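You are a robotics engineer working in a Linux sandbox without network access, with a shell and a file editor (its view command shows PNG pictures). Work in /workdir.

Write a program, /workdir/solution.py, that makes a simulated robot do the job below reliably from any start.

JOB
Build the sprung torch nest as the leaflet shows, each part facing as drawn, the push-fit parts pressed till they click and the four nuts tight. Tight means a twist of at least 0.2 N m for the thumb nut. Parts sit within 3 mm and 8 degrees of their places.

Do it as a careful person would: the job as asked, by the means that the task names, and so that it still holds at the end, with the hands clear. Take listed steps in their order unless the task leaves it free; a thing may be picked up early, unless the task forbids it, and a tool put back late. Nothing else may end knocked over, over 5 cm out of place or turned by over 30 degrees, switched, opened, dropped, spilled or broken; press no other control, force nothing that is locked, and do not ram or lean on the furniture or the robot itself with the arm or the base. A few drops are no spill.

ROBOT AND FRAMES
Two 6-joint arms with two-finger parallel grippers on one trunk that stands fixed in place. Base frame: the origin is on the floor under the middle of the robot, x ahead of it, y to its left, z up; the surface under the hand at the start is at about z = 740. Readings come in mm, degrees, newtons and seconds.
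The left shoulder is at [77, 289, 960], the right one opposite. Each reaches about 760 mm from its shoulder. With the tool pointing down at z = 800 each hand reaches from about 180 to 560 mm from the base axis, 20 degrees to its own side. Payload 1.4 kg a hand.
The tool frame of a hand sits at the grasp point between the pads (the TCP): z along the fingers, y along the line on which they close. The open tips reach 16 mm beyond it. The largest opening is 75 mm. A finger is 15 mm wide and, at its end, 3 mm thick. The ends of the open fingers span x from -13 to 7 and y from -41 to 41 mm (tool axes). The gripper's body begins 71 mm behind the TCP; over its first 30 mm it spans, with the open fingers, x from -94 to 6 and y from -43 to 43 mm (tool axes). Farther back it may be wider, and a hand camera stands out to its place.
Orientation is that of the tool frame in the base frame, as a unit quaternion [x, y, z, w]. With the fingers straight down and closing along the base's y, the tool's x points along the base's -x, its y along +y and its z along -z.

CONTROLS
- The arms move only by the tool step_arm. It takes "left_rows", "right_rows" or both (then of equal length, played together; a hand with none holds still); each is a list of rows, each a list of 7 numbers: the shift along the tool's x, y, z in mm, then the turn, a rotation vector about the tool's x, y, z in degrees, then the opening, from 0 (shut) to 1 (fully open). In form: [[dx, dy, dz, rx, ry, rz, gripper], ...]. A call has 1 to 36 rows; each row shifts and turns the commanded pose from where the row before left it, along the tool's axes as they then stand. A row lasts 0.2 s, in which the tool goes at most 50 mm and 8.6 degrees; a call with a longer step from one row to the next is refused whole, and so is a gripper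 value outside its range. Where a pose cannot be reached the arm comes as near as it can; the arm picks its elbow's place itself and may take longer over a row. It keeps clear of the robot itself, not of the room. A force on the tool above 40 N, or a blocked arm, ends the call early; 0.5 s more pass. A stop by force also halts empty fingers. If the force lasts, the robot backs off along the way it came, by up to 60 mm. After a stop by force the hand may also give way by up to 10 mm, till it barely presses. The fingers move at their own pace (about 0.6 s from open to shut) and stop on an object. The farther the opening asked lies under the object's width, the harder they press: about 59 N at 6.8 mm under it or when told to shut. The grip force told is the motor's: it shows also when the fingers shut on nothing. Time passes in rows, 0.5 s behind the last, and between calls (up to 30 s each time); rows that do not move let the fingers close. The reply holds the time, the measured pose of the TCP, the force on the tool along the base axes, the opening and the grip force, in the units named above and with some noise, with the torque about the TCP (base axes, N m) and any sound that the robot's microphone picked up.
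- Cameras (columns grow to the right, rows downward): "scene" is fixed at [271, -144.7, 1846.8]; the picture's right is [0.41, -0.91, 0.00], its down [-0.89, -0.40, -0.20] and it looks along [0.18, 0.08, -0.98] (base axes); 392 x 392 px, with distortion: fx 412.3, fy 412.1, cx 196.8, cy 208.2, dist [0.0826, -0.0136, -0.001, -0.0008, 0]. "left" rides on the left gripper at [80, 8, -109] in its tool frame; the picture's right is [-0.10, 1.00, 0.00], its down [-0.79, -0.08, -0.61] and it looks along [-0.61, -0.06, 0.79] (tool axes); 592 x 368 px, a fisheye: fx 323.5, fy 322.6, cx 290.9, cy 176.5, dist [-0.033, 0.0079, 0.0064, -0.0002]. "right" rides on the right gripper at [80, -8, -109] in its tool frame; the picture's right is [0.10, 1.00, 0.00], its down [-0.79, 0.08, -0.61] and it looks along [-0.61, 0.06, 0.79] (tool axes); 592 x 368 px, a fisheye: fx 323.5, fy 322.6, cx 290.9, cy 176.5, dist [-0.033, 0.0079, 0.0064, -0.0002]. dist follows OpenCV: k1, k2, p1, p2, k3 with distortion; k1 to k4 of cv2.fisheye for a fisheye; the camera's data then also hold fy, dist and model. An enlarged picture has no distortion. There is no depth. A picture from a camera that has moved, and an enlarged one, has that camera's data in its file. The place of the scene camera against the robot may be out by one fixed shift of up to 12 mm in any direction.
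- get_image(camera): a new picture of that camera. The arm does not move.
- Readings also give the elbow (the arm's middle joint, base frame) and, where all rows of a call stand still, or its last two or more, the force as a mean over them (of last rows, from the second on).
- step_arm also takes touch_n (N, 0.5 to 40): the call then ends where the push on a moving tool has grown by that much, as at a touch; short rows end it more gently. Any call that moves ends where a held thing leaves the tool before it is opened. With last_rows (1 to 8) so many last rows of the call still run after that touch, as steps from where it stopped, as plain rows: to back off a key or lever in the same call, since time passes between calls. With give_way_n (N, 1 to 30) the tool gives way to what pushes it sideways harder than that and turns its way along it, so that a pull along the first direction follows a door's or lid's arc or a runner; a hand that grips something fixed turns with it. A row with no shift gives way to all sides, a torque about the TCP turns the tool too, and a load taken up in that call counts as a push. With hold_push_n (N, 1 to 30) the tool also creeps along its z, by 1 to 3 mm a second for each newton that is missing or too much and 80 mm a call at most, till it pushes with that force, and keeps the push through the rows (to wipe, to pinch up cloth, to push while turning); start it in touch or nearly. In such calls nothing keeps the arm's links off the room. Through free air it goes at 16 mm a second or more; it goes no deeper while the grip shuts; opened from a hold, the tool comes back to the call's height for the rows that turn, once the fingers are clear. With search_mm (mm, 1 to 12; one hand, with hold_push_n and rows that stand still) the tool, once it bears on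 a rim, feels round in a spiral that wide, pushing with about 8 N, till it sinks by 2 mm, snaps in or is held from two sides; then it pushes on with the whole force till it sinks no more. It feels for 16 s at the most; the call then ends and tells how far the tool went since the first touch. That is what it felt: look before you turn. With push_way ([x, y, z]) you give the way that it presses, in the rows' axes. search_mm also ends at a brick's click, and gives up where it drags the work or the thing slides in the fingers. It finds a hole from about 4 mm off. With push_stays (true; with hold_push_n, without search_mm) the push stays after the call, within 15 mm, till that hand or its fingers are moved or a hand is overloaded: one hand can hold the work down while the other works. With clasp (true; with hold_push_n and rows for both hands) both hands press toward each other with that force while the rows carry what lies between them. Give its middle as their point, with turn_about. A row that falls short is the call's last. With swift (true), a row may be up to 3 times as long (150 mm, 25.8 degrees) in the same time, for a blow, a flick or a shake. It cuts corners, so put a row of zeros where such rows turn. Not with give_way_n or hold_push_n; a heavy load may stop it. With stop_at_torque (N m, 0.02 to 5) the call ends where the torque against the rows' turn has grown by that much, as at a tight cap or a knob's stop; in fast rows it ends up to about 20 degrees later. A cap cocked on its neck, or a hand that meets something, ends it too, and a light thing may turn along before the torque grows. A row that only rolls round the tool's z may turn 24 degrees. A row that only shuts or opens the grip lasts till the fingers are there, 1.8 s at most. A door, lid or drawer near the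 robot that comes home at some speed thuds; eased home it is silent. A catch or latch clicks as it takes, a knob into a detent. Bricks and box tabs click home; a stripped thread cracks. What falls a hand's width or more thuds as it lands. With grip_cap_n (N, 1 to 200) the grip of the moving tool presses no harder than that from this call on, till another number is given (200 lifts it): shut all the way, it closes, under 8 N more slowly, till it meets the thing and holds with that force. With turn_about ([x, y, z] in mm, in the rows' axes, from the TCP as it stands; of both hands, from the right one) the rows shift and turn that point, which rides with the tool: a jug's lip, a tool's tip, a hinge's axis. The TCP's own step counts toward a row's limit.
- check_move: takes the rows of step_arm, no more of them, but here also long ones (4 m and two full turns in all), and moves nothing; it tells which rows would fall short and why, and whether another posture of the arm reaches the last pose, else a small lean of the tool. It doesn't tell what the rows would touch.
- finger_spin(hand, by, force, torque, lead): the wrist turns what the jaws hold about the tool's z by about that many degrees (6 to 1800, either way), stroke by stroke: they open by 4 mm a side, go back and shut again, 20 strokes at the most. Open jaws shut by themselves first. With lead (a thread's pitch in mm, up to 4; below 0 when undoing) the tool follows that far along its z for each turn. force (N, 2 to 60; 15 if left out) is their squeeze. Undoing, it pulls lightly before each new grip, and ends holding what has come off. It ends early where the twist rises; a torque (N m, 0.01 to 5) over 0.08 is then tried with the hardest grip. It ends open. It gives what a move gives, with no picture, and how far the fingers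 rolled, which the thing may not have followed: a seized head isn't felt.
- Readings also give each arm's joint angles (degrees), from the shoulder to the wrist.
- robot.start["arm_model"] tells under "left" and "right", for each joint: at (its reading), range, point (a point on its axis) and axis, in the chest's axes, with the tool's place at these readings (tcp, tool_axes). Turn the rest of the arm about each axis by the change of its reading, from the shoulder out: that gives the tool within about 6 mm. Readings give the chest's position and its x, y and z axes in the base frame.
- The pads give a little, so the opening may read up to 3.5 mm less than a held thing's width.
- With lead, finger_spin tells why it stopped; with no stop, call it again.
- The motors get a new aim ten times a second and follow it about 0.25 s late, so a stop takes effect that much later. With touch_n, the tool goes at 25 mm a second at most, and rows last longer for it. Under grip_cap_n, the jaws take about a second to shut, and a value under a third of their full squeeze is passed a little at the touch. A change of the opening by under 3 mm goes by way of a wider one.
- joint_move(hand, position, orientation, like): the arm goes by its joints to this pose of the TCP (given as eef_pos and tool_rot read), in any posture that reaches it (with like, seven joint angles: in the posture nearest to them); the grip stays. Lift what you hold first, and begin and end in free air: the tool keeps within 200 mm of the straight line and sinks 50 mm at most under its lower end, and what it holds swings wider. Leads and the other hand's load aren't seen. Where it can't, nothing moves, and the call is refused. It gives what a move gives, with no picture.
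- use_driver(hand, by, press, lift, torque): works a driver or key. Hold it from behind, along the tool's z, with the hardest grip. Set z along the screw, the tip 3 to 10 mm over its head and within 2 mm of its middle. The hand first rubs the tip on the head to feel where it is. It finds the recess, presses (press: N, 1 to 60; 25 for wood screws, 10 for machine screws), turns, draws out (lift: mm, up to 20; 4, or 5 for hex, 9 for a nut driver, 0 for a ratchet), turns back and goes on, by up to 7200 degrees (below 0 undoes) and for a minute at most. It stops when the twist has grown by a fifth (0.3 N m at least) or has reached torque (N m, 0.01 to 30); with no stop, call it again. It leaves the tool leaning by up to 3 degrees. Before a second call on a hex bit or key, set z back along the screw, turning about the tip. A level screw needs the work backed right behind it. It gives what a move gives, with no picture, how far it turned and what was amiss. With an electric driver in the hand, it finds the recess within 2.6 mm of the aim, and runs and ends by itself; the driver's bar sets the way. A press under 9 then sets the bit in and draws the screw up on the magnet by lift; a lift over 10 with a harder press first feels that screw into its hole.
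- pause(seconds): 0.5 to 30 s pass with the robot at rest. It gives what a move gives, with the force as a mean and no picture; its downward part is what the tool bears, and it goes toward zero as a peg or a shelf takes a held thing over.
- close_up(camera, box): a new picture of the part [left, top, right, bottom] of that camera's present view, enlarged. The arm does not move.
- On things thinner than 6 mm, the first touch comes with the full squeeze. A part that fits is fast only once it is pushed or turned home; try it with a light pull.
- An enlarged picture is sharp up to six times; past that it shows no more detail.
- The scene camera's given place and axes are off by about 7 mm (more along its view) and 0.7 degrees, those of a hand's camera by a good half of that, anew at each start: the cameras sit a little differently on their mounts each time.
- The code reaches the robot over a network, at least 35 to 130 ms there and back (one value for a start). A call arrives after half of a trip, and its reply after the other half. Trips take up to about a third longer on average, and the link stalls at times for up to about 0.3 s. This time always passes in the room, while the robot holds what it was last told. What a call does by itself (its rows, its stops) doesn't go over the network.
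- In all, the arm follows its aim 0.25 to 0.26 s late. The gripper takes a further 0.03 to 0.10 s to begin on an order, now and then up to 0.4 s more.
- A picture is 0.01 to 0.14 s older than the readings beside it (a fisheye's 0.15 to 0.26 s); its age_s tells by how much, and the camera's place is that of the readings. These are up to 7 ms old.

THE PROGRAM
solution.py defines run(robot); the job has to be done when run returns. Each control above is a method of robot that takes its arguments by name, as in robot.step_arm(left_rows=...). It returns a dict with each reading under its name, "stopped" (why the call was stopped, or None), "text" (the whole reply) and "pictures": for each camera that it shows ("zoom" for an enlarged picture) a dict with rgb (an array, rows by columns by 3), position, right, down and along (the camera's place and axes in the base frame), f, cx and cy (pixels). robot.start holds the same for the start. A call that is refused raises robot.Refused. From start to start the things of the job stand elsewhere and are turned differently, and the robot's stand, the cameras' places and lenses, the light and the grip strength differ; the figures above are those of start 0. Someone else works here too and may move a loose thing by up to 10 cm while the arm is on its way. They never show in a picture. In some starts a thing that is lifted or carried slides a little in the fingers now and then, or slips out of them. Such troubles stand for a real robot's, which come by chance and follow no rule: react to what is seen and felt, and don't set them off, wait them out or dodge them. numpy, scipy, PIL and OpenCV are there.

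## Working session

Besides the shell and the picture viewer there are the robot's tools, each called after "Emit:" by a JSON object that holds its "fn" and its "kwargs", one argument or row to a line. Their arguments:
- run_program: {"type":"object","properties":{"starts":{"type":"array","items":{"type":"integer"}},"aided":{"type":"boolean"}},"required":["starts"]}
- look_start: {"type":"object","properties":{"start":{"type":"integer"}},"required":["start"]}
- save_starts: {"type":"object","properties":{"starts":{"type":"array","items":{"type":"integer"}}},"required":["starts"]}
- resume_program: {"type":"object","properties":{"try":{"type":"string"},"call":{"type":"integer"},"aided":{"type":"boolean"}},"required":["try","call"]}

Start 0 reads:
time: 0.0
left_eef_pos: [312.5, 113.7, 974.8]
left_tool_rot: [0.004, 1.0, -0.004, 0.001]
left_wrist_force: [0.0, 0.6, 0.9]
left_moment: [-0.02, 0.03, 0.0]
left_gripper_width: 75.0
left_finger_force: 0.1
left_joint angles: [32.0, 16.9, 0.0, 86.2, 76.6, 89.6, 31.6]
left_elbow: [143.8, 250.3, 1214.3]
right_eef_pos: [286.4, -170.6, 1015.6]
right_tool_rot: [-0.002, 1.0, 0.004, 0.002]
right_wrist_force: [0.6, -0.4, 0.3]
right_moment: [0.01, 0.0, 0.0]
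right_gripper_width: 74.8
right_finger_force: 0.0
right_joint angles: [25.4, 6.1, 0.0, 90.0, 83.5, 89.6, 25.2]
right_elbow: [101.4, -280.1, 1223.4]
chest position: [0.0, 0.0, 959.9]
chest axes: [[1.0, 0.0, 0.0], [0.0, 1.0, 0.0], [0.0, 0.0, 1.0]]
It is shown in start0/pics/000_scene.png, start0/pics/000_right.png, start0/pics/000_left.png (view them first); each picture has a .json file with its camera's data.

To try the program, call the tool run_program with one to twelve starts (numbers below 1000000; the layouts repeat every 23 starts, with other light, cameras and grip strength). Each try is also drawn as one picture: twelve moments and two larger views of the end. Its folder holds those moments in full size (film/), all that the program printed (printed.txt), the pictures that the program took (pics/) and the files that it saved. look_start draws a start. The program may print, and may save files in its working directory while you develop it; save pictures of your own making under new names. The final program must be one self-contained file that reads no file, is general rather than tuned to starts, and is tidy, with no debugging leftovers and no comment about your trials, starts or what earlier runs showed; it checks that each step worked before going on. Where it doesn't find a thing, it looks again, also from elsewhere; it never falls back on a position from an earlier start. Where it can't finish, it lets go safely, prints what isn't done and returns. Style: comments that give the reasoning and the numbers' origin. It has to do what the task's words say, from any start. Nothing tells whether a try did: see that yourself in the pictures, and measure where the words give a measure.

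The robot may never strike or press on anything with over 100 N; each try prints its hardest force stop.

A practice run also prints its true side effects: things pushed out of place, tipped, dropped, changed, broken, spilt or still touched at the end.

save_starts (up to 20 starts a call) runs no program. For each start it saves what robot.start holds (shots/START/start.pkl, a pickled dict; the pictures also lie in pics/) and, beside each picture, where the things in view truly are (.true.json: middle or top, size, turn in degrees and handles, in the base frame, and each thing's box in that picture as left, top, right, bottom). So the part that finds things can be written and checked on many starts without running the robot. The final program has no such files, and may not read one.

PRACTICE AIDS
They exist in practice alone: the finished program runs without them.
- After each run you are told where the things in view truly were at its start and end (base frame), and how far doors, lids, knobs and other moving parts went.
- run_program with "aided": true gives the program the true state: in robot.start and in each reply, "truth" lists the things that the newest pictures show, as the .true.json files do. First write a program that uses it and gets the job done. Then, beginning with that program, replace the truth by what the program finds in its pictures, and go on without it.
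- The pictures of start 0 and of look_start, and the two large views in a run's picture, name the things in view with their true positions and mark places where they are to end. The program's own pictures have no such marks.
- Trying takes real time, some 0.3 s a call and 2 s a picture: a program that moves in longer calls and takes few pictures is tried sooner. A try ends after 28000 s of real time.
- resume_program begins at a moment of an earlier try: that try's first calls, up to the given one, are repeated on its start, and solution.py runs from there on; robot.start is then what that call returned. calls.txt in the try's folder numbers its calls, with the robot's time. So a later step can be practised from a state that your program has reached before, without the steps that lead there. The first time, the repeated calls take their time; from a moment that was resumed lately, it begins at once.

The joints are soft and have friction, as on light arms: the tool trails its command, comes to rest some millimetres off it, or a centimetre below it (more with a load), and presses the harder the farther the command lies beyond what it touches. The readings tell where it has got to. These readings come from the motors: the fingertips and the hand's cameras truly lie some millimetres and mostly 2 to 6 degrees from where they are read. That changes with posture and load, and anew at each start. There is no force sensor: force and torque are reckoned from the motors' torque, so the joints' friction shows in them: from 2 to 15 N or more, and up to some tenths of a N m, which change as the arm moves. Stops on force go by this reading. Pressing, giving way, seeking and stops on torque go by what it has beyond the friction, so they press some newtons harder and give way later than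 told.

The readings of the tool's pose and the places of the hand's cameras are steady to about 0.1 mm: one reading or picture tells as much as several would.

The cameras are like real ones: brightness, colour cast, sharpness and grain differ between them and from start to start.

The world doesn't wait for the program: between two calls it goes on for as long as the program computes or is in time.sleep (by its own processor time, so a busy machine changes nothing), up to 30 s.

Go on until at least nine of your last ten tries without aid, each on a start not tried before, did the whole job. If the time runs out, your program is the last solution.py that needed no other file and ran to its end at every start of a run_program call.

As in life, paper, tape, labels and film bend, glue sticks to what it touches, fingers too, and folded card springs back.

```bash
cd /workdir; ls -laR . | head -50; nproc; free -g; python3 -c "import sys, numpy, scipy, cv2, PIL; print(sys.version, numpy.__version__, scipy.__version__, cv2.__version__, PIL.__version__)"; pip list 2>/dev/null
```

```text
.:
total 16
drwxr-xr-x  4 agent agent 4096 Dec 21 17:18 .
drwxr-xr-x 22 root  root  4096 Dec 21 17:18 ..
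drwxr-xr-x  2 agent agent 4096 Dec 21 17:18 pics
drwxr-xr-x  3 agent agent 4096 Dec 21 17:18 start0

./pics:
total 8
drwxr-xr-x 2 agent agent 4096 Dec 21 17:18 .
drwxr-xr-x 4 agent agent 4096 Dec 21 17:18 ..

./start0:
total 12
drwxr-xr-x 3 agent agent 4096 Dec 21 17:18 .
drwxr-xr-x 4 agent agent 4096 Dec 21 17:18 ..
drwxr-xr-x 2 agent agent 4096 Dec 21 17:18 pics

./start0/pics:
total 804
drwxr-xr-x 2 agent agent   4096 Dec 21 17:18 .
drwxr-xr-x 3 agent agent   4096 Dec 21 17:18 ..
-rw-r--r-- 1 agent agent    273 Jan  1  1970 000_left.json
-rw-r--r-- 1 agent agent 276463 Jan  1  1970 000_left.png
-rw-r--r-- 1 agent agent    273 Jan  1  1970 000_right.json
-rw-r--r-- 1 agent agent 286455 Jan  1  1970 000_right.png
-rw-r--r-- 1 agent agent    275 Jan  1  1970 000_scene.json
-rw-r--r-- 1 agent agent 233853 Jan  1  1970 000_scene.png
2
               total        used        free      shared  buff/cache   available
Mem:               3           0           3           0           0           3
Swap:              0           0           0
3.13.15 (main, Aug  5 2026, 12:25:43) [GCC 15.3.0] 2.3.5 1.16.1 4.12.0 12.3.0
```

View /workdir/start0/pics/000_scene.png

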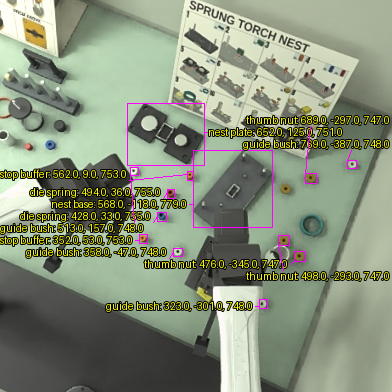

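View /workdir/start0/pics/000_right.png

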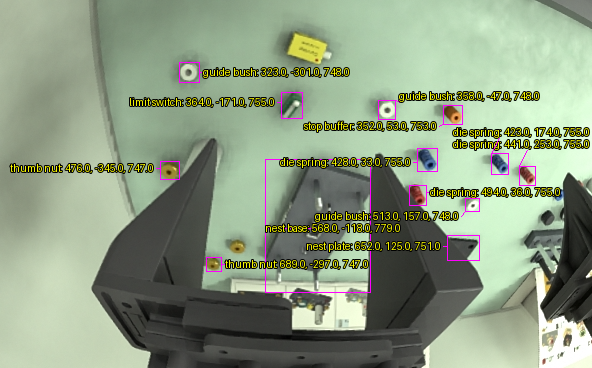

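View /workdir/start0/pics/000_left.png

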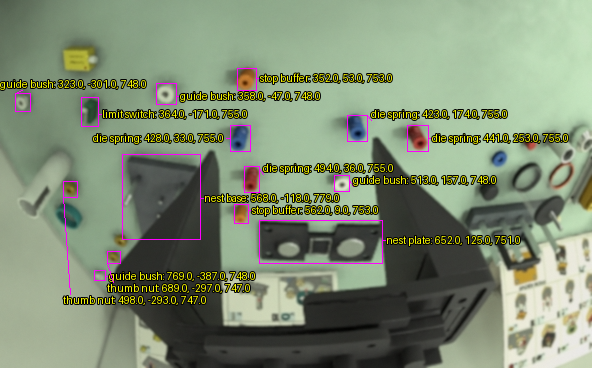

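Emit:
{"fn": "save_starts", "kwargs": {
  "starts": [0,1,2,3,4,5,6,7,8,9,10,11]
}}

```text
shots/0: start.pkl, pics/000_scene.true.json, pics/000_right.true.json, pics/000_left.true.json
shots/1: start.pkl, pics/000_scene.true.json, pics/000_right.true.json, pics/000_left.true.json
shots/2: start.pkl, pics/000_scene.true.json, pics/000_right.true.json, pics/000_left.true.json
shots/3: start.pkl, pics/000_scene.true.json, pics/000_right.true.json, pics/000_left.true.json
shots/4: start.pkl, pics/000_scene.true.json, pics/000_right.true.json, pics/000_left.true.json
shots/5: start.pkl, pics/000_scene.true.json, pics/000_right.true.json, pics/000_left.true.json
shots/6: start.pkl, pics/000_scene.true.json, pics/000_right.true.json, pics/000_left.true.json
shots/7: start.pkl, pics/000_scene.true.json, pics/000_right.true.json, pics/000_left.true.json
shots/8: start.pkl, pics/000_scene.true.json, pics/000_right.true.json, pics/000_left.true.json
shots/9: start.pkl, pics/000_scene.true.json, pics/000_right.true.json, pics/000_left.true.json
shots/10: start.pkl, pics/000_scene.true.json, pics/000_right.true.json, pics/000_left.true.json
shots/11: start.pkl, pics/000_scene.true.json, pics/000_right.true.json, pics/000_left.true.json
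```

```bash
cd /workdir; cat start0/pics/*.json; cat > solution.py <<'E'
import pickle
def run(robot):
    s=robot.start
    for k,v in s.items():
        if k!='pictures': print(k, repr(v))
    print(dir(robot))
    r=robot.close_up(camera='scene', box=[165,0,335,170])
    print(r['text'])
    for b in ([170,10,245,85],[215,25,290,100],[260,45,335,120],[165,50,240,125],[205,65,280,140],[250,90,325,165],[120,90,210,180],[190,145,280,235]):
        r=robot.close_up(camera='scene', box=b)
    print({k:(v.shape if hasattr(v,'shape') else v) for k,v in r['pictures']['zoom'].items()})
    print(r.keys())
E
```

```text
{"position": [232.2, 122.2, 1084.2], "right": [0.1044, 0.9945, -0.0082], "down": [0.786, -0.0775, 0.6134], "along": [0.6093, -0.0705, -0.7897], "f": 323.5, "cx": 290.9, "cy": 176.5, "fy": 322.6, "dist": [-0.033, 0.0079, 0.0064, -0.0002], "model": "fisheye", "age_s": 0.254}{"position": [206.6, -179.4, 1124.4], "right": [-0.1011, 0.9948, 0.0085], "down": [0.7852, 0.0744, 0.6148], "along": [0.6109, 0.0688, -0.7887], "f": 323.5, "cx": 290.9, "cy": 176.5, "fy": 322.6, "dist": [-0.033, 0.0079, 0.0064, -0.0002], "model": "fisheye", "age_s": 0.189}{"position": [271.0, -144.7, 1846.8], "right": [0.4074, -0.9133, 0.0], "down": [-0.8946, -0.3991, -0.201], "along": [0.1836, 0.0819, -0.9796], "f": 412.3, "cx": 196.8, "cy": 208.2, "fy": 412.1, "dist": [0.0826, -0.0136, -0.001, -0.0008, 0], "model": "radial", "age_s": 0.096}
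```

Emit:
{"fn": "run_program", "kwargs": {
  "starts": [0],
  "aided": true
}}

```text
start 0: the program ran to its end; ended at 1 s after 9 calls; force stops 0; side effects: none; picture: runs/002_start0/film.png
truly, at the start (base frame, mm): nest base middle [568.0, -118.0, 779.0], turned -15.0 degrees; die spring middle [494.0, 36.0, 755.0], turned 37.0 degrees; die spring middle [428.0, 33.0, 755.0], turned 30.0 degrees; die spring middle [441.0, 253.0, 755.0], turned -19.0 degrees; die spring middle [423.0, 174.0, 755.0], turned -50.0 degrees; nest plate middle [652.0, 125.0, 751.0], turned 83.0 degrees; guide bush middle [513.0, 157.0, 748.0], turned 137.0 degrees; guide bush middle [323.0, -301.0, 748.0], turned 117.0 degrees; guide bush middle [358.0, -47.0, 748.0], turned -50.0 degrees; guide bush middle [769.0, -387.0, 748.0], turned 160.0 degrees; limit switch middle [364.0, -171.0, 755.0], turned 149.0 degrees; stop buffer middle [352.0, 53.0, 753.0], turned -92.0 degrees; stop buffer middle [562.0, 9.0, 753.0], turned -65.0 degrees; thumb nut middle [476.0, -345.0, 747.0], turned 3.0 degrees; thumb nut middle [689.0, -297.0, 747.0], turned -32.0 degrees; thumb nut middle [498.0, -293.0, 747.0], turned 167.0 degrees
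truly, at the end (base frame, mm): nest base middle [568.0, -118.0, 779.0], turned -15.0 degrees; die spring middle [494.0, 36.0, 755.0], turned 37.0 degrees; die spring middle [428.0, 33.0, 755.0], turned 30.0 degrees; die spring middle [441.0, 253.0, 755.0], turned -19.0 degrees; die spring middle [423.0, 174.0, 755.0], turned -50.0 degrees; nest plate middle [652.0, 125.0, 751.0], turned 83.0 degrees; guide bush middle [513.0, 157.0, 748.0], turned 137.0 degrees; guide bush middle [323.0, -301.0, 748.0], turned 117.0 degrees; guide bush middle [358.0, -47.0, 748.0], turned -50.0 degrees; guide bush middle [769.0, -387.0, 748.0], turned 160.0 degrees; limit switch middle [364.0, -171.0, 755.0], turned 149.0 degrees; stop buffer middle [352.0, 53.0, 753.0], turned -92.0 degrees; stop buffer middle [562.0, 9.0, 753.0], turned -65.0 degrees; thumb nut middle [476.0, -345.0, 747.0], turned 3.0 degrees; thumb nut middle [689.0, -297.0, 747.0], turned -32.0 degrees; thumb nut middle [498.0, -293.0, 747.0], turned 167.0 degrees
[26.0, 26.0, 15.0], 'yaw': 3.0, 'tilt': 0, 'foot_top_z': [740.0, 755.0]}, {'name': 'thumb nut', 'centre': [689.0, -297.0, 747.0], 'size': [26.0, 26.0, 15.0], 'yaw': -32.0, 'tilt': 0, 'foot_top_z': [740.0, 755.0]}, {'name': 'thumb nut', 'centre': [498.0, -293.0, 747.0], 'size': [26.0, 26.0, 15.0], 'yaw': 167.0, 'tilt': 0, 'foot_top_z': [740.0, 755.0]}]
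arm_model {'left': {'at': [31.98, 16.93, 0.0, 86.22, 76.56, 89.63, 31.6], 'range': [[-148.0, 173.0], [-88.0, 118.0], [0.0, 0.0], [2.0, 175.0], [-88.0, 88.0], [2.0, 178.0], [-118.0, 118.0]], 'point': [[60.0, 300.0, -40.9], [77.0, 289.4, 0.0], [77.0, 289.4, 0.0], [142.2, 248.7, 252.6], [356.1, 115.1, 255.2], [389.9, 94.0, 181.4], [356.5, 114.6, 145.9]], 'axis': [[0.0, 0.0, -1.0], [0.5297, 0.8482, 0.0], [0.0, 0.0, 0.0], [0.5297, 0.8482, 0.0], [0.5297, 0.8482, 0.0], [0.8482, -0.5297, 0.005], [-0.0008, 0.0082, 1.0]], 'slides': [False, False, False, False, False, False, False], 'tcp': [312.6, 113.8, 14.9], 'tool_axes': [[-1.0, 0.0067, -0.0009], [0.0067, 0.9999, -0.0081], [0.0008, -0.0082, -1.0]]}, 'right': {'at': [25.38, 6.14, 0.0, 89.96, 83.53, 89.59, 25.16], 'range': [[-148.0, 173.0], [-88.0, 118.0], [0.0, 0.0], [2.0, 175.0], [-88.0, 88.0], [2.0, 178.0], [-118.0, 118.0]], 'point': [[60.0, -300.0, -40.9], [78.1, -291.4, 0.0], [78.1, -291.4, 0.0], [103.6, -279.3, 262.5], [329.4, -172.2, 296.1], [365.6, -155.1, 222.4], [330.0, -171.7, 186.8]], 'axis': [[0.0, 0.0, 1.0], [-0.4286, 0.9035, 0.0], [0.0, 0.0, 0.0], [-0.4286, 0.9035, 0.0], [-0.4286, 0.9035, 0.0], [-0.9035, -0.4286, -0.0064], [0.0027, 0.0092, -1.0]], 'slides': [False, False, False, False, False, False, False], 'tcp': [286.3, -170.6, 55.7], 'tool_axes': [[-1.0, -0.0038, -0.0028], [-0.0038, 1.0, 0.0092], [0.0027, 0.0092, -1.0]]}}
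['Refused', '__class__', '__delattr__', '__dict__', '__dir__', '__doc__', '__eq__', '__firstlineno__', '__format__', '__ge__', '__getattr__', '__getattribute__', '__getstate__', '__gt__', '__hash__', '__init__', '__init_subclass__', '__le__', '__lt__', '__module__', '__ne__', '__new__', '__reduce__', '__reduce_ex__', '__repr__', '__setattr__', '__sizeof__', '__static_attributes__', '__str__', '__subclasshook__', '__weakref__', '_answer', '_n', 'start']
2.32 times; it has an f, cx and cy of its own
{'position': (3,), 'right': (3,), 'down': (3,), 'along': (3,), 'f': 1799.3, 'cx': 29.7, 'cy': 275.0, 'age_s': 0.056, 'rgb': (392, 392, 3)}
dict_keys(['stopped', 'text', '4.36 times; it has an f, cx and cy of its own', 'truth', 'pictures'])
```

```bash
cd /workdir; ls -R runs; cat runs/002_start0/printed.txt | cut -c1-3500; cat runs/002_start0/calls.txt; cat shots/0/pics/000_scene.true.json; ls -R shots/0
```

```text
runs:
002_start0

runs/002_start0:
calls.txt
film
film.png
pics
printed.txt
solution.py

runs/002_start0/film:
00_0s.png
01_0s.png
02_0s.png
03_0s.png
04_0s.png
05_0s.png
06_1s.png
07_1s.png
08_1s.png
09_1s.png
10_1s.png
11_1s.png

runs/002_start0/pics:
000_left.json
000_left.png
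000_right.json
000_right.png
000_scene.json
000_scene.png
001_zoom.json
001_zoom.png
002_zoom.json
002_zoom.png
003_zoom.json
003_zoom.png
004_zoom.json
004_zoom.png
005_zoom.json
005_zoom.png
006_zoom.json
006_zoom.png
007_zoom.json
007_zoom.png
008_zoom.json
008_zoom.png
009_zoom.json
009_zoom.png
stopped None
text 'time: 0.0\nleft_eef_pos: [312.5, 113.7, 974.8]\nleft_tool_rot: [0.004, 1.0, -0.004, 0.001]\nleft_wrist_force: [0.0, 0.6, 0.9]\nleft_moment: [-0.02, 0.03, 0.0]\nleft_gripper_width: 75.0\nleft_finger_force: 0.1\nleft_joint angles: [32.0, 16.9, 0.0, 86.2, 76.6, 89.6, 31.6]\nleft_elbow: [143.8, 250.3, 1214.3]\nright_eef_pos: [286.4, -170.6, 1015.6]\nright_tool_rot: [-0.002, 1.0, 0.004, 0.002]\nright_wrist_force: [0.6, -0.4, 0.3]\nright_moment: [0.01, 0.0, 0.0]\nright_gripper_width: 74.8\nright_finger_force: 0.0\nright_joint angles: [25.4, 6.1, 0.0, 90.0, 83.5, 89.6, 25.2]\nright_elbow: [101.4, -280.1, 1223.4]\nchest position: [0.0, 0.0, 959.9]\nchest axes: [[1.0, 0.0, 0.0], [0.0, 1.0, 0.0], [0.0, 0.0, 1.0]]'
time 0.0
left_eef_pos [312.5, 113.7, 974.8]
left_tool_rot [0.004, 1.0, -0.004, 0.001]
left_wrist_force [0.0, 0.6, 0.9]
left_moment [-0.02, 0.03, 0.0]
left_gripper_width 75.0
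left_finger_force 0.1
left_joint angles [32.0, 16.9, 0.0, 86.2, 76.6, 89.6, 31.6]
left_elbow [143.8, 250.3, 1214.3]
right_eef_pos [286.4, -170.6, 1015.6]
right_tool_rot [-0.002, 1.0, 0.004, 0.002]
right_wrist_force [0.6, -0.4, 0.3]
right_moment [0.01, 0.0, 0.0]
right_gripper_width 74.8
right_finger_force 0.0
right_joint angles [25.4, 6.1, 0.0, 90.0, 83.5, 89.6, 25.2]
right_elbow [101.4, -280.1, 1223.4]
chest position [0.0, 0.0, 959.9]
chest axes [[1.0, 0.0, 0.0], [0.0, 1.0, 0.0], [0.0, 0.0, 1.0]]
truth [{'name': 'nest base', 'centre': [568.0, -118.0, 779.0], 'size': [220.0, 104.0, 78.0], 'yaw': -15.0, 'tilt': 0, 'foot_top_z': [740.0, 818.0]}, {'name': 'die spring', 'centre': [494.0, 36.0, 755.0], 'size': [19.0, 19.0, 30.0], 'yaw': 37.0, 'tilt': 0, 'foot_top_z': [740.0, 770.0]}, {'name': 'die spring', 'centre': [428.0, 33.0, 755.0], 'size': [19.0, 19.0, 30.0], 'yaw': 30.0, 'tilt': 0, 'foot_top_z': [740.0, 770.0]}, {'name': 'die spring', 'centre': [441.0, 253.0, 755.0], 'size': [19.0, 19.0, 30.0], 'yaw': -19.0, 'tilt': 0, 'foot_top_z': [740.0, 770.0]}, {'name': 'die spring', 'centre': [423.0, 174.0, 755.0], 'size': [19.0, 19.0, 30.0], 'yaw': -50.0, 'tilt': 0, 'foot_top_z': [740.0, 770.0]}, {'name': 'nest plate', 'centre': [652.0, 125.0, 751.0], 'size': [200.0, 96.0, 21.0], 'yaw': 83.0, 'tilt': 0, 'foot_top_z': [740.0, 761.0]}, {'name': 'guide bush', 'centre': [513.0, 157.0, 748.0], 'size': [22.0, 22.0, 16.0], 'yaw': 137.0, 'tilt': 0, 'foot_top_z': [740.0, 755.0]}, {'name': 'guide bush', 'centre': [323.0, -301.0, 748.0], 'size': [22.0, 22.0, 16.0], 'yaw': 117.0, 'tilt': 0, 'foot_top_z': [740.0, 755.0]}, {'name': 'guide bush', 'centre': [358.0, -47.0, 748.0], 'size': [22.0, 22.0, 16.0], 'yaw': -50.0, 'tilt': 0, 'foot_top_z': [740.0, 755.0]}, {'name': 'guide bush', 'centre':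 [769.0, -387.0, 748.0], 'size': [22.0, 22.0, 16.0], 'yaw': 160.0, 'tilt': 0, 'foot_top_z': [740.0, 755.0]}, {'name': 'limit switch', 'centre': [364.0, -171.0, 755.0], 'size': [28.0, 14.0, 29.0], 'yaw': 149.0, 'tilt': 0, 'foot_top_z': [740.0, 769.0]}, {'name': 'stop buffer', 'centre': [352.0, 53.0, 753.0], 'size': [18.0, 18.0, 25.0], 'yaw': -92.0, 'tilt': 0, 'foot_top_z': [740.0, 765.0]}, {'name': 'stop buffer', 'centre': [562.0, 9.0, 753.0], 'size': [18.0, 18.0, 25.0], 'yaw': -65.0, 'tilt': 0, 'foot_top_z': [740.0, 765.0]}, {'name': 'thumb nut', 'centre': [476.0, -345.0, 747.0], 'size': [26.0, 26.0, 15.0], 'yaw': 3.0, 'tilt': 0, 'foot_top_z': [740.0, 755.0]}, {'name': 'thumb nut', 'centre': [689.0, -297.0, 747.0], 'size': [26.0, 26.0, 15.0], 'yaw': -32.0, 'tilt': 0, 'foot_top_z': [740.0, 755.0]}, {'name': 'thumb nut', 'centre': [498.0, -293.0, 747.0], 'size': [26.0, 26.0, 15.0], 'yaw': 167.0, 'tilt': 0, 'foot_top_z': [740.0, 755.0]}]
arm_model {'left': {'at': [31.98, 16.93, 0.0, 86.22, 76.56, 89.63, 31.6], 'range': [[-148.0, 173.0], [-88.0, 118.0], [0.0, 0.0], [2.0, 175.0], [-88.0, 88.0], [2.0, 178.0], [-118.0, 118.0]], 'point': [[60.0, 300.0, -40.9], [77.0, 289.4, 0.0], [77.0, 289.4, 0.0], [142.2, 248.7, 252.6], [356.1, 115.1, 255.2], [389.9, 94.0, 181.4], [356.5, 114.6, 145.9]], 'axis': [[0.0, 0.0, -1.0], [0.5297, 0.8482, 0.0], [0.0, 0.0, 0.0], [0.5297, 0.8482, 0.0], [0.5297, 0.8482, 0.0], [0.8482, -0.5297, 0.005], [-0.0008, 0.0082, 1.0]], 'slides': [False, False, False, False, False, False, False], 'tcp': [312.6, 113.8, 14.9], 'tool_axes': [[-1.0, 0.0067, -0.0009], [0.0067, 0.9999, -0.0081], [0.0008, -0.0082, -1.0]]}, 'right': {'at': [25.38, 6.14, 0.0, 89.96, 83.53, 89.59, 25.16], 'range': [[-148.0, 173.0], [-88.0, 118.0], [0.0, 0.0], [2.0, 175.0], [-88.0, 88.0], [2.0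, 178.0], [-118.0, 118.0]], 'point': [[60.0, -300.0, -40.9], [78.1, -291.4, 0.0], [78.1, -291.4, 0.0], [103.6, -279.3, 262.5], [329.4, -172.2, 296.1], [365.6, -155.1, 222.4], [330.0, -171.7, 186.8]], 'axis': [[0.0, 0.0, 1.0], [-0.4286, 0.9035, 0.0], [0.0, 0.0, 0.0], [-0.4286, 0.9035, 0.0], [-0.4286, 0.9035, 0.0], [-0.9035, -0.4286, -0.0064], [0.0027, 0.0092, -1.0]], 'slides': [False, False, False, False, False, False, False], 'tcp': [286.3, -170.6, 55.7], 'tool_axes': [[-1.0, -0.0038, -0.0028], [-0.0038, 1.0, 0.0092], [0.0027, 0.0092, -1.0]]}}
['Refused', '__class__', '__delattr__', '__dict__', '__dir__', '__doc__', '__eq__', '__firstlineno__', '__format__', '__ge__', '__getattr__', '__getattribute__', '__getstate__', '__gt__', '__hash__', '__init__', '__init_subclass__', '__le__', '__lt__', '__module__', '__ne__', '__new__', '__reduce__', '__reduce_ex__', '__repr__', '__setattr__', '__sizeof__', '__static_attributes__', '__str__', '__subclasshook__', '__weakref__', '_answer', '_n', 'start']
2.32 times; it has an f, cx and cy of its own
{'position': (3,), 'right': (3,), 'down': (3,), 'along': (3,), 'f': 1799.3, 'cx': 29.7, 'cy': 275.0, 'age_s': 0.056, 'rgb': (392, 392, 3)}
dict_keys(['stopped', 'text', '4.36 times; it has an f, cx and cy of its own', 'truth', 'pictures'])
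1 0.1 s close_up
2 0.1 s close_up
3 0.2 s close_up
4 0.2 s close_up
5 0.4 s close_up
6 0.5 s close_up
7 0.5 s close_up
8 0.6 s close_up
9 0.6 s close_up
{"time_s": 0.0, "things": [{"name": "nest base", "centre": [568.0, -118.0, 779.0], "size": [220.0, 104.0, 78.0], "yaw": -15.0, "tilt": 0, "foot_top_z": [740.0, 818.0], "box": [193, 150, 272, 227]}, {"name": "die spring", "centre": [494.0, 36.0, 755.0], "size": [19.0, 19.0, 30.0], "yaw": 37.0, "tilt": 0, "foot_top_z": [740.0, 770.0], "box": [167, 189, 174, 198]}, {"name": "die spring", "centre": [428.0, 33.0, 755.0], "size": [19.0, 19.0, 30.0], "yaw": 30.0, "tilt": 0, "foot_top_z": [740.0, 770.0], "box": [157, 212, 166, 221]}, {"name": "die spring", "centre": [441.0, 253.0, 755.0], "size": [19.0, 19.0, 30.0], "yaw": -19.0, "tilt": 0, "foot_top_z": [740.0, 770.0]}, {"name": "die spring", "centre": [423.0, 174.0, 755.0], "size": [19.0, 19.0, 30.0], "yaw": -50.0, "tilt": 0, "foot_top_z": [740.0, 770.0]}, {"name": "nest plate", "centre": [652.0, 125.0, 751.0], "size": [200.0, 96.0, 21.0], "yaw": 83.0, "tilt": 0, "foot_top_z": [740.0, 761.0], "box": [127, 103, 204, 165]}, {"name": "guide bush", "centre": [513.0, 157.0, 748.0], "size": [22.0, 22.0, 16.0], "yaw": 137.0, "tilt": 0, "foot_top_z": [740.0, 755.0], "box": [130, 167, 138, 175]}, {"name": "guide bush", "centre": [323.0, -301.0, 748.0], "size": [22.0, 22.0, 16.0], "yaw": 117.0, "tilt": 0, "foot_top_z": [740.0, 755.0], "box": [259, 299, 267, 308]}, {"name": "guide bush", "centre": [358.0, -47.0, 748.0], "size": [22.0, 22.0, 16.0], "yaw": -50.0, "tilt": 0, "foot_top_z": [740.0, 755.0], "box": [173, 248, 182, 256]}, {"name": "guide bush", "centre": [769.0, -387.0, 748.0], "size": [22.0, 22.0, 16.0], "yaw": 160.0, "tilt": 0, "foot_top_z": [740.0, 755.0], "box": [347, 160, 356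, 168]}, {"name": "limit switch", "centre": [364.0, -171.0, 755.0], "size": [28.0, 14.0, 29.0], "yaw": 149.0, "tilt": 0, "foot_top_z": [740.0, 769.0]}, {"name": "stop buffer", "centre": [352.0, 53.0, 753.0], "size": [18.0, 18.0, 25.0], "yaw": -92.0, "tilt": 0, "foot_top_z": [740.0, 765.0], "box": [139, 234, 147, 243]}, {"name": "stop buffer", "centre": [562.0, 9.0, 753.0], "size": [18.0, 18.0, 25.0], "yaw": -65.0, "tilt": 0, "foot_top_z": [740.0, 765.0], "box": [187, 171, 193, 180]}, {"name": "thumb nut", "centre": [476.0, -345.0, 747.0], "size": [26.0, 26.0, 15.0], "yaw": 3.0, "tilt": 0, "foot_top_z": [740.0, 755.0], "box": [294, 251, 305, 261]}, {"name": "thumb nut", "centre": [689.0, -297.0, 747.0], "size": [26.0, 26.0, 15.0], "yaw": -32.0, "tilt": 0, "foot_top_z": [740.0, 755.0], "box": [305, 173, 316, 183]}, {"name": "thumb nut", "centre": [498.0, -293.0, 747.0], "size": [26.0, 26.0, 15.0], "yaw": 167.0, "tilt": 0, "foot_top_z": [740.0, 755.0], "box": [278, 235, 289, 245]}]}shots/0:
pics
start.pkl

shots/0/pics:
000_left.json
000_left.png
000_left.true.json
000_right.json
000_right.png
000_right.true.json
000_scene.json
000_scene.png
000_scene.true.json
```

View /workdir/runs/002_start0/film.png

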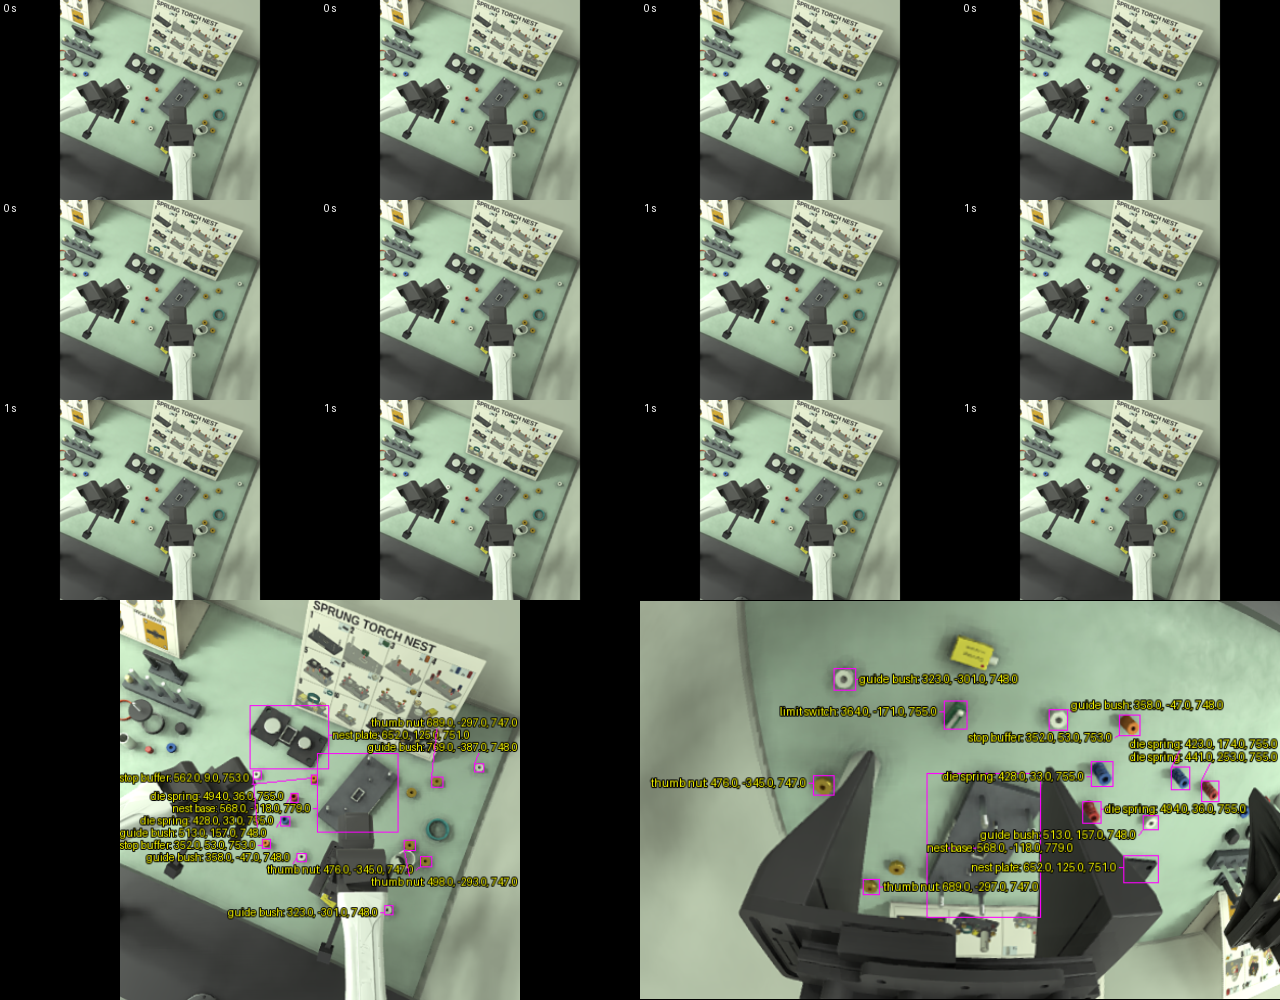

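```bash
cd /workdir; mkdir -p dev v; cat > dev/mont.py <<'E'
import sys, cv2, numpy as np
def mont(files, out, cols=3, scale=1.0, label=True):
    ims=[]
    for f in files:
        im=cv2.imread(f) if isinstance(f,str) else f
        if scale!=1: im=cv2.resize(im,None,fx=scale,fy=scale,interpolation=cv2.INTER_CUBIC if scale>1 else cv2.INTER_AREA)
        if label and isinstance(f,str): cv2.putText(im,f.split('/')[-1][:-4],(3,12),0,0.4,(0,0,255),1)
        ims.append(im)
    h=max(i.shape[0] for i in ims); w=max(i.shape[1] for i in ims)
    rows=(len(ims)+cols-1)//cols
    M=np.zeros((rows*h,cols*w,3),np.uint8)
    for k,im in enumerate(ims):
        M[k//cols*h:k//cols*h+im.shape[0],k%cols*w:k%cols*w+im.shape[1]]=im
    cv2.imwrite(out,M)
if __name__=='__main__':
    mont(sys.argv[4:],sys.argv[1],int(sys.argv[2]),float(sys.argv[3]))
E
python3 dev/mont.py v/a.png 3 1.3 runs/002_start0/pics/00[1-9]_zoom.png
```

```text
(no output)
```

View /workdir/v/a.png

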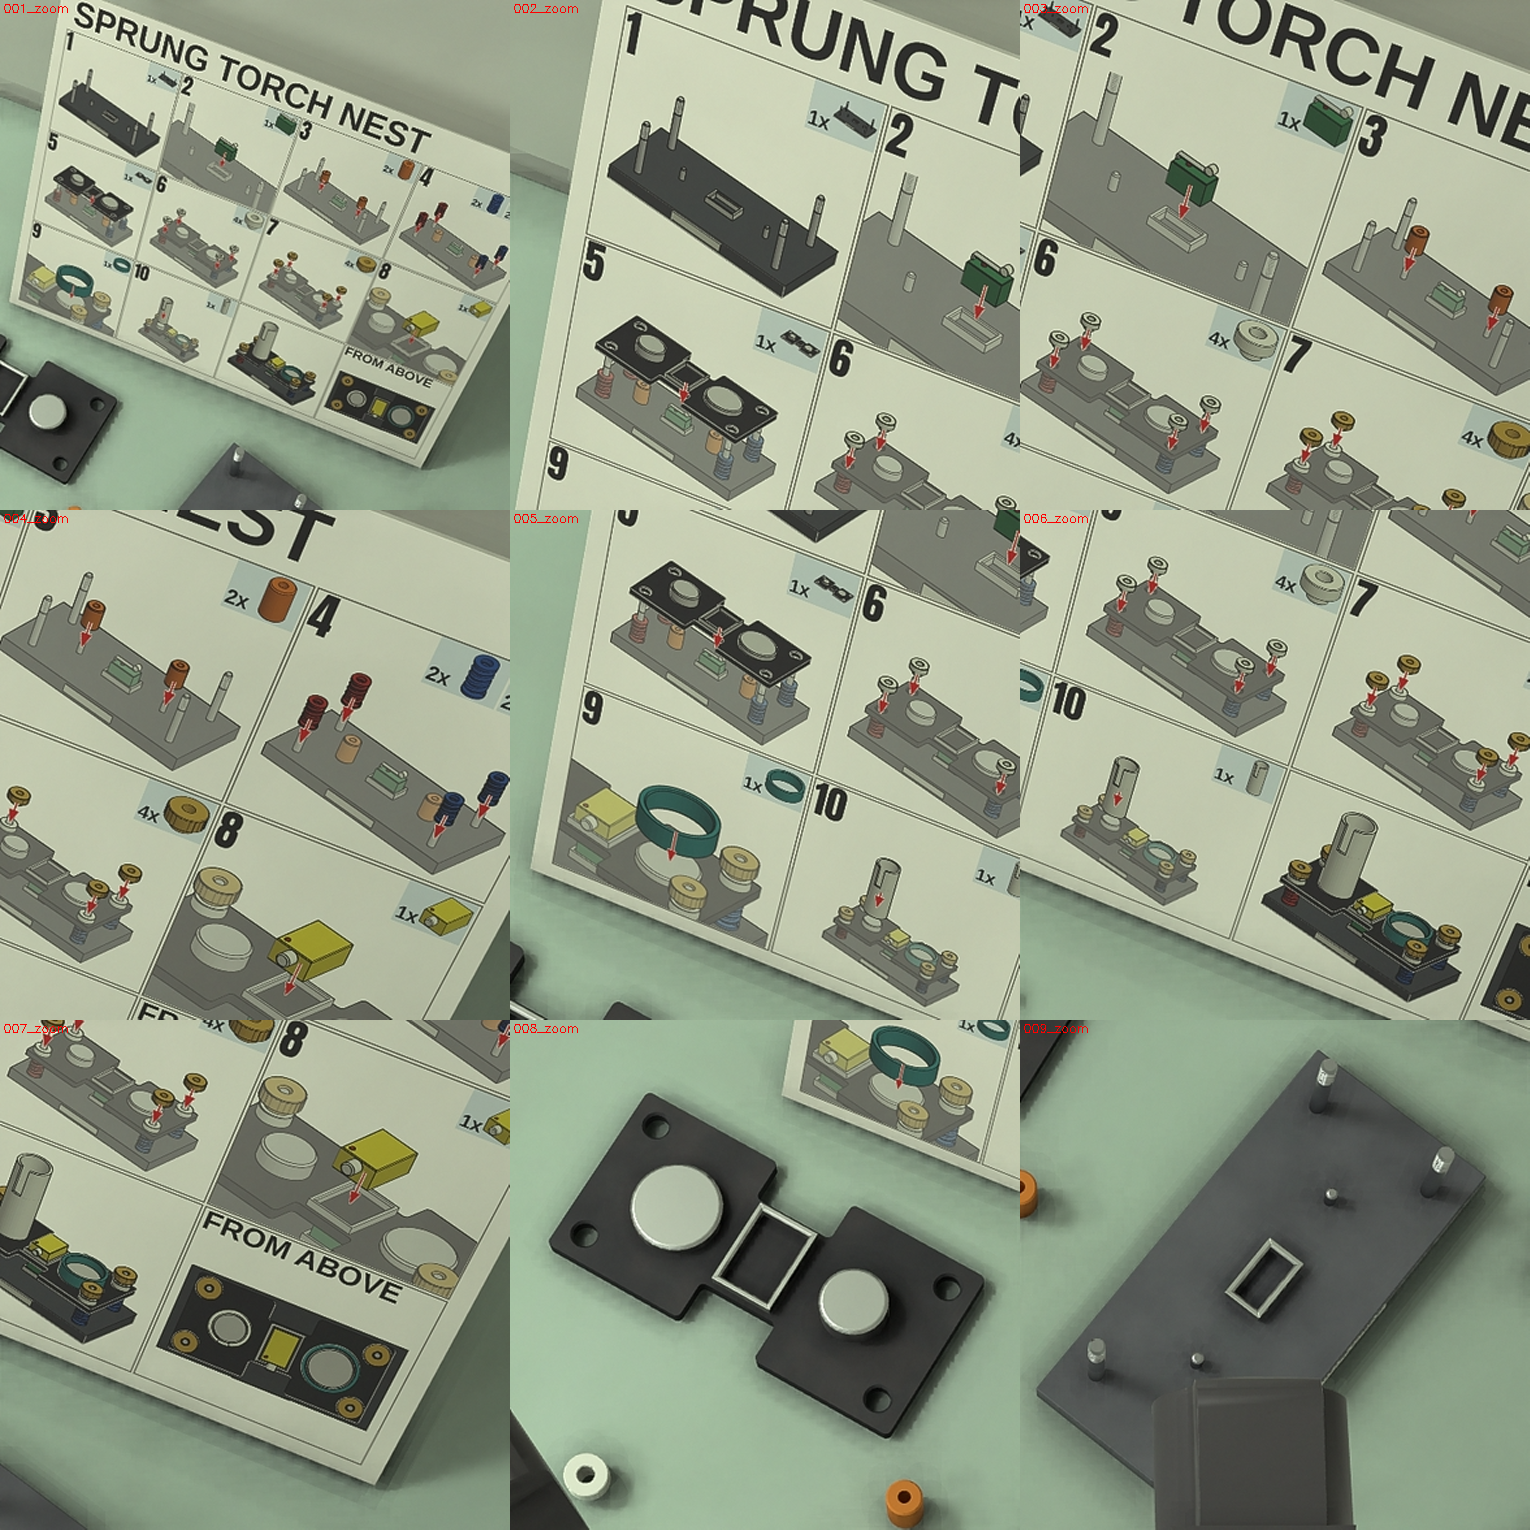

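```bash
cd /workdir; cat > dev/s1.py <<'E'
import pickle, cv2, numpy as np, sys
sys.path.insert(0,'dev')
from mont import mont
ims=[]
for s in range(12):
    d=pickle.load(open(f'shots/{s}/start.pkl','rb'))
    ims.append(d['pictures']['scene']['rgb'][:,:,::-1].copy())
    p=d['pictures']['scene']
    print(s,p['position'],p['along'],p['f'],d['chest position'],d['left_eef_pos'],d['right_eef_pos'], p['rgb'].shape, d['pictures']['left']['rgb'].shape,d['pictures']['left']['f'])
mont(ims,'v/a.png',4,1.0)
E
python3 dev/s1.py
```

```text
0 [ 271.  -144.7 1846.8] [ 0.1836  0.0819 -0.9796] 412.3 [0.0, 0.0, 959.9] [312.5, 113.7, 974.8] [286.4, -170.6, 1015.6] (392, 392, 3) (368, 592, 3) 323.5
1 [ 116.3  405.5 1720.8] [ 0.2834 -0.4981 -0.8195] 449.7 [0.1, 0.1, 959.9] [299.4, 397.5, 970.2] [303.2, -251.1, 972.7] (392, 392, 3) (368, 592, 3) 323.5
2 [ 241.6  282.5 1811.4] [ 0.2076 -0.2678 -0.9408] 430.8 [0.0, 0.0, 959.9] [271.2, 451.3, 1010.0] [344.3, -192.3, 974.2] (392, 392, 3) (368, 592, 3) 323.5
3 [ 246.2  270.4 1840.6] [ 0.2303 -0.3166 -0.9202] 537.7 [0.0, -0.1, 960.0] [303.8, 394.0, 972.1] [330.1, -267.4, 973.6] (392, 392, 3) (368, 592, 3) 323.5
4 [ 294.    28.1 1856. ] [ 0.1484 -0.0422 -0.988 ] 447.1 [0.1, -0.1, 959.8] [278.5, 440.1, 970.8] [301.2, -141.3, 973.4] (392, 392, 3) (368, 592, 3) 323.5
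5 [ 308.9 -128.9 1800.7] [ 0.1055  0.0243 -0.9941] 388.1 [0.1, -0.2, 960.0] [316.9, 110.2, 973.8] [286.7, -171.5, 995.2] (392, 392, 3) (368, 592, 3) 323.5
6 [ -54.9  922.5 1508.6] [ 0.3885 -0.7597 -0.5214] 535.9 [0.0, 0.0, 960.0] [265.8, 68.5, 1015.9] [297.2, -150.4, 974.0] (392, 392, 3) (368, 592, 3) 323.5
7 [ 159.8 -114.8 2164.9] [ 0.2067  0.0587 -0.9766] 442.2 [0.1, 0.0, 960.2] [307.9, 380.8, 972.4] [308.2, -246.1, 973.4] (392, 392, 3) (368, 592, 3) 323.5
8 [ 276.2  122.7 1801.2] [ 0.1371 -0.2044 -0.9692] 399.3 [0.1, 0.0, 959.8] [289.1, 422.1, 971.2] [320.4, -231.4, 974.0] (392, 392, 3) (368, 592, 3) 323.5
9 [  95.   900.5 1605.6] [ 0.3656 -0.7286 -0.5792] 545.0 [-0.0, 0.1, 959.9] [318.5, 98.6, 974.4] [296.1, -154.2, 974.1] (392, 392, 3) (368, 592, 3) 323.5
10 [  59.8 -155.6 2091.9] [ 0.3073  0.0984 -0.9465] 533.8 [-0.1, 0.1, 959.9] [305.0, 132.5, 974.1] [297.7, -148.8, 1016.7] (392, 392, 3) (368, 592, 3) 323.5
11 [ 300.2  149.  1807.7] [ 0.1016 -0.1739 -0.9795] 409.1 [-0.0, 0.1, 960.0] [282.6, 431.7, 970.4] [289.0, -166.7, 997.7] (392, 392, 3) (368, 592, 3) 323.5
```

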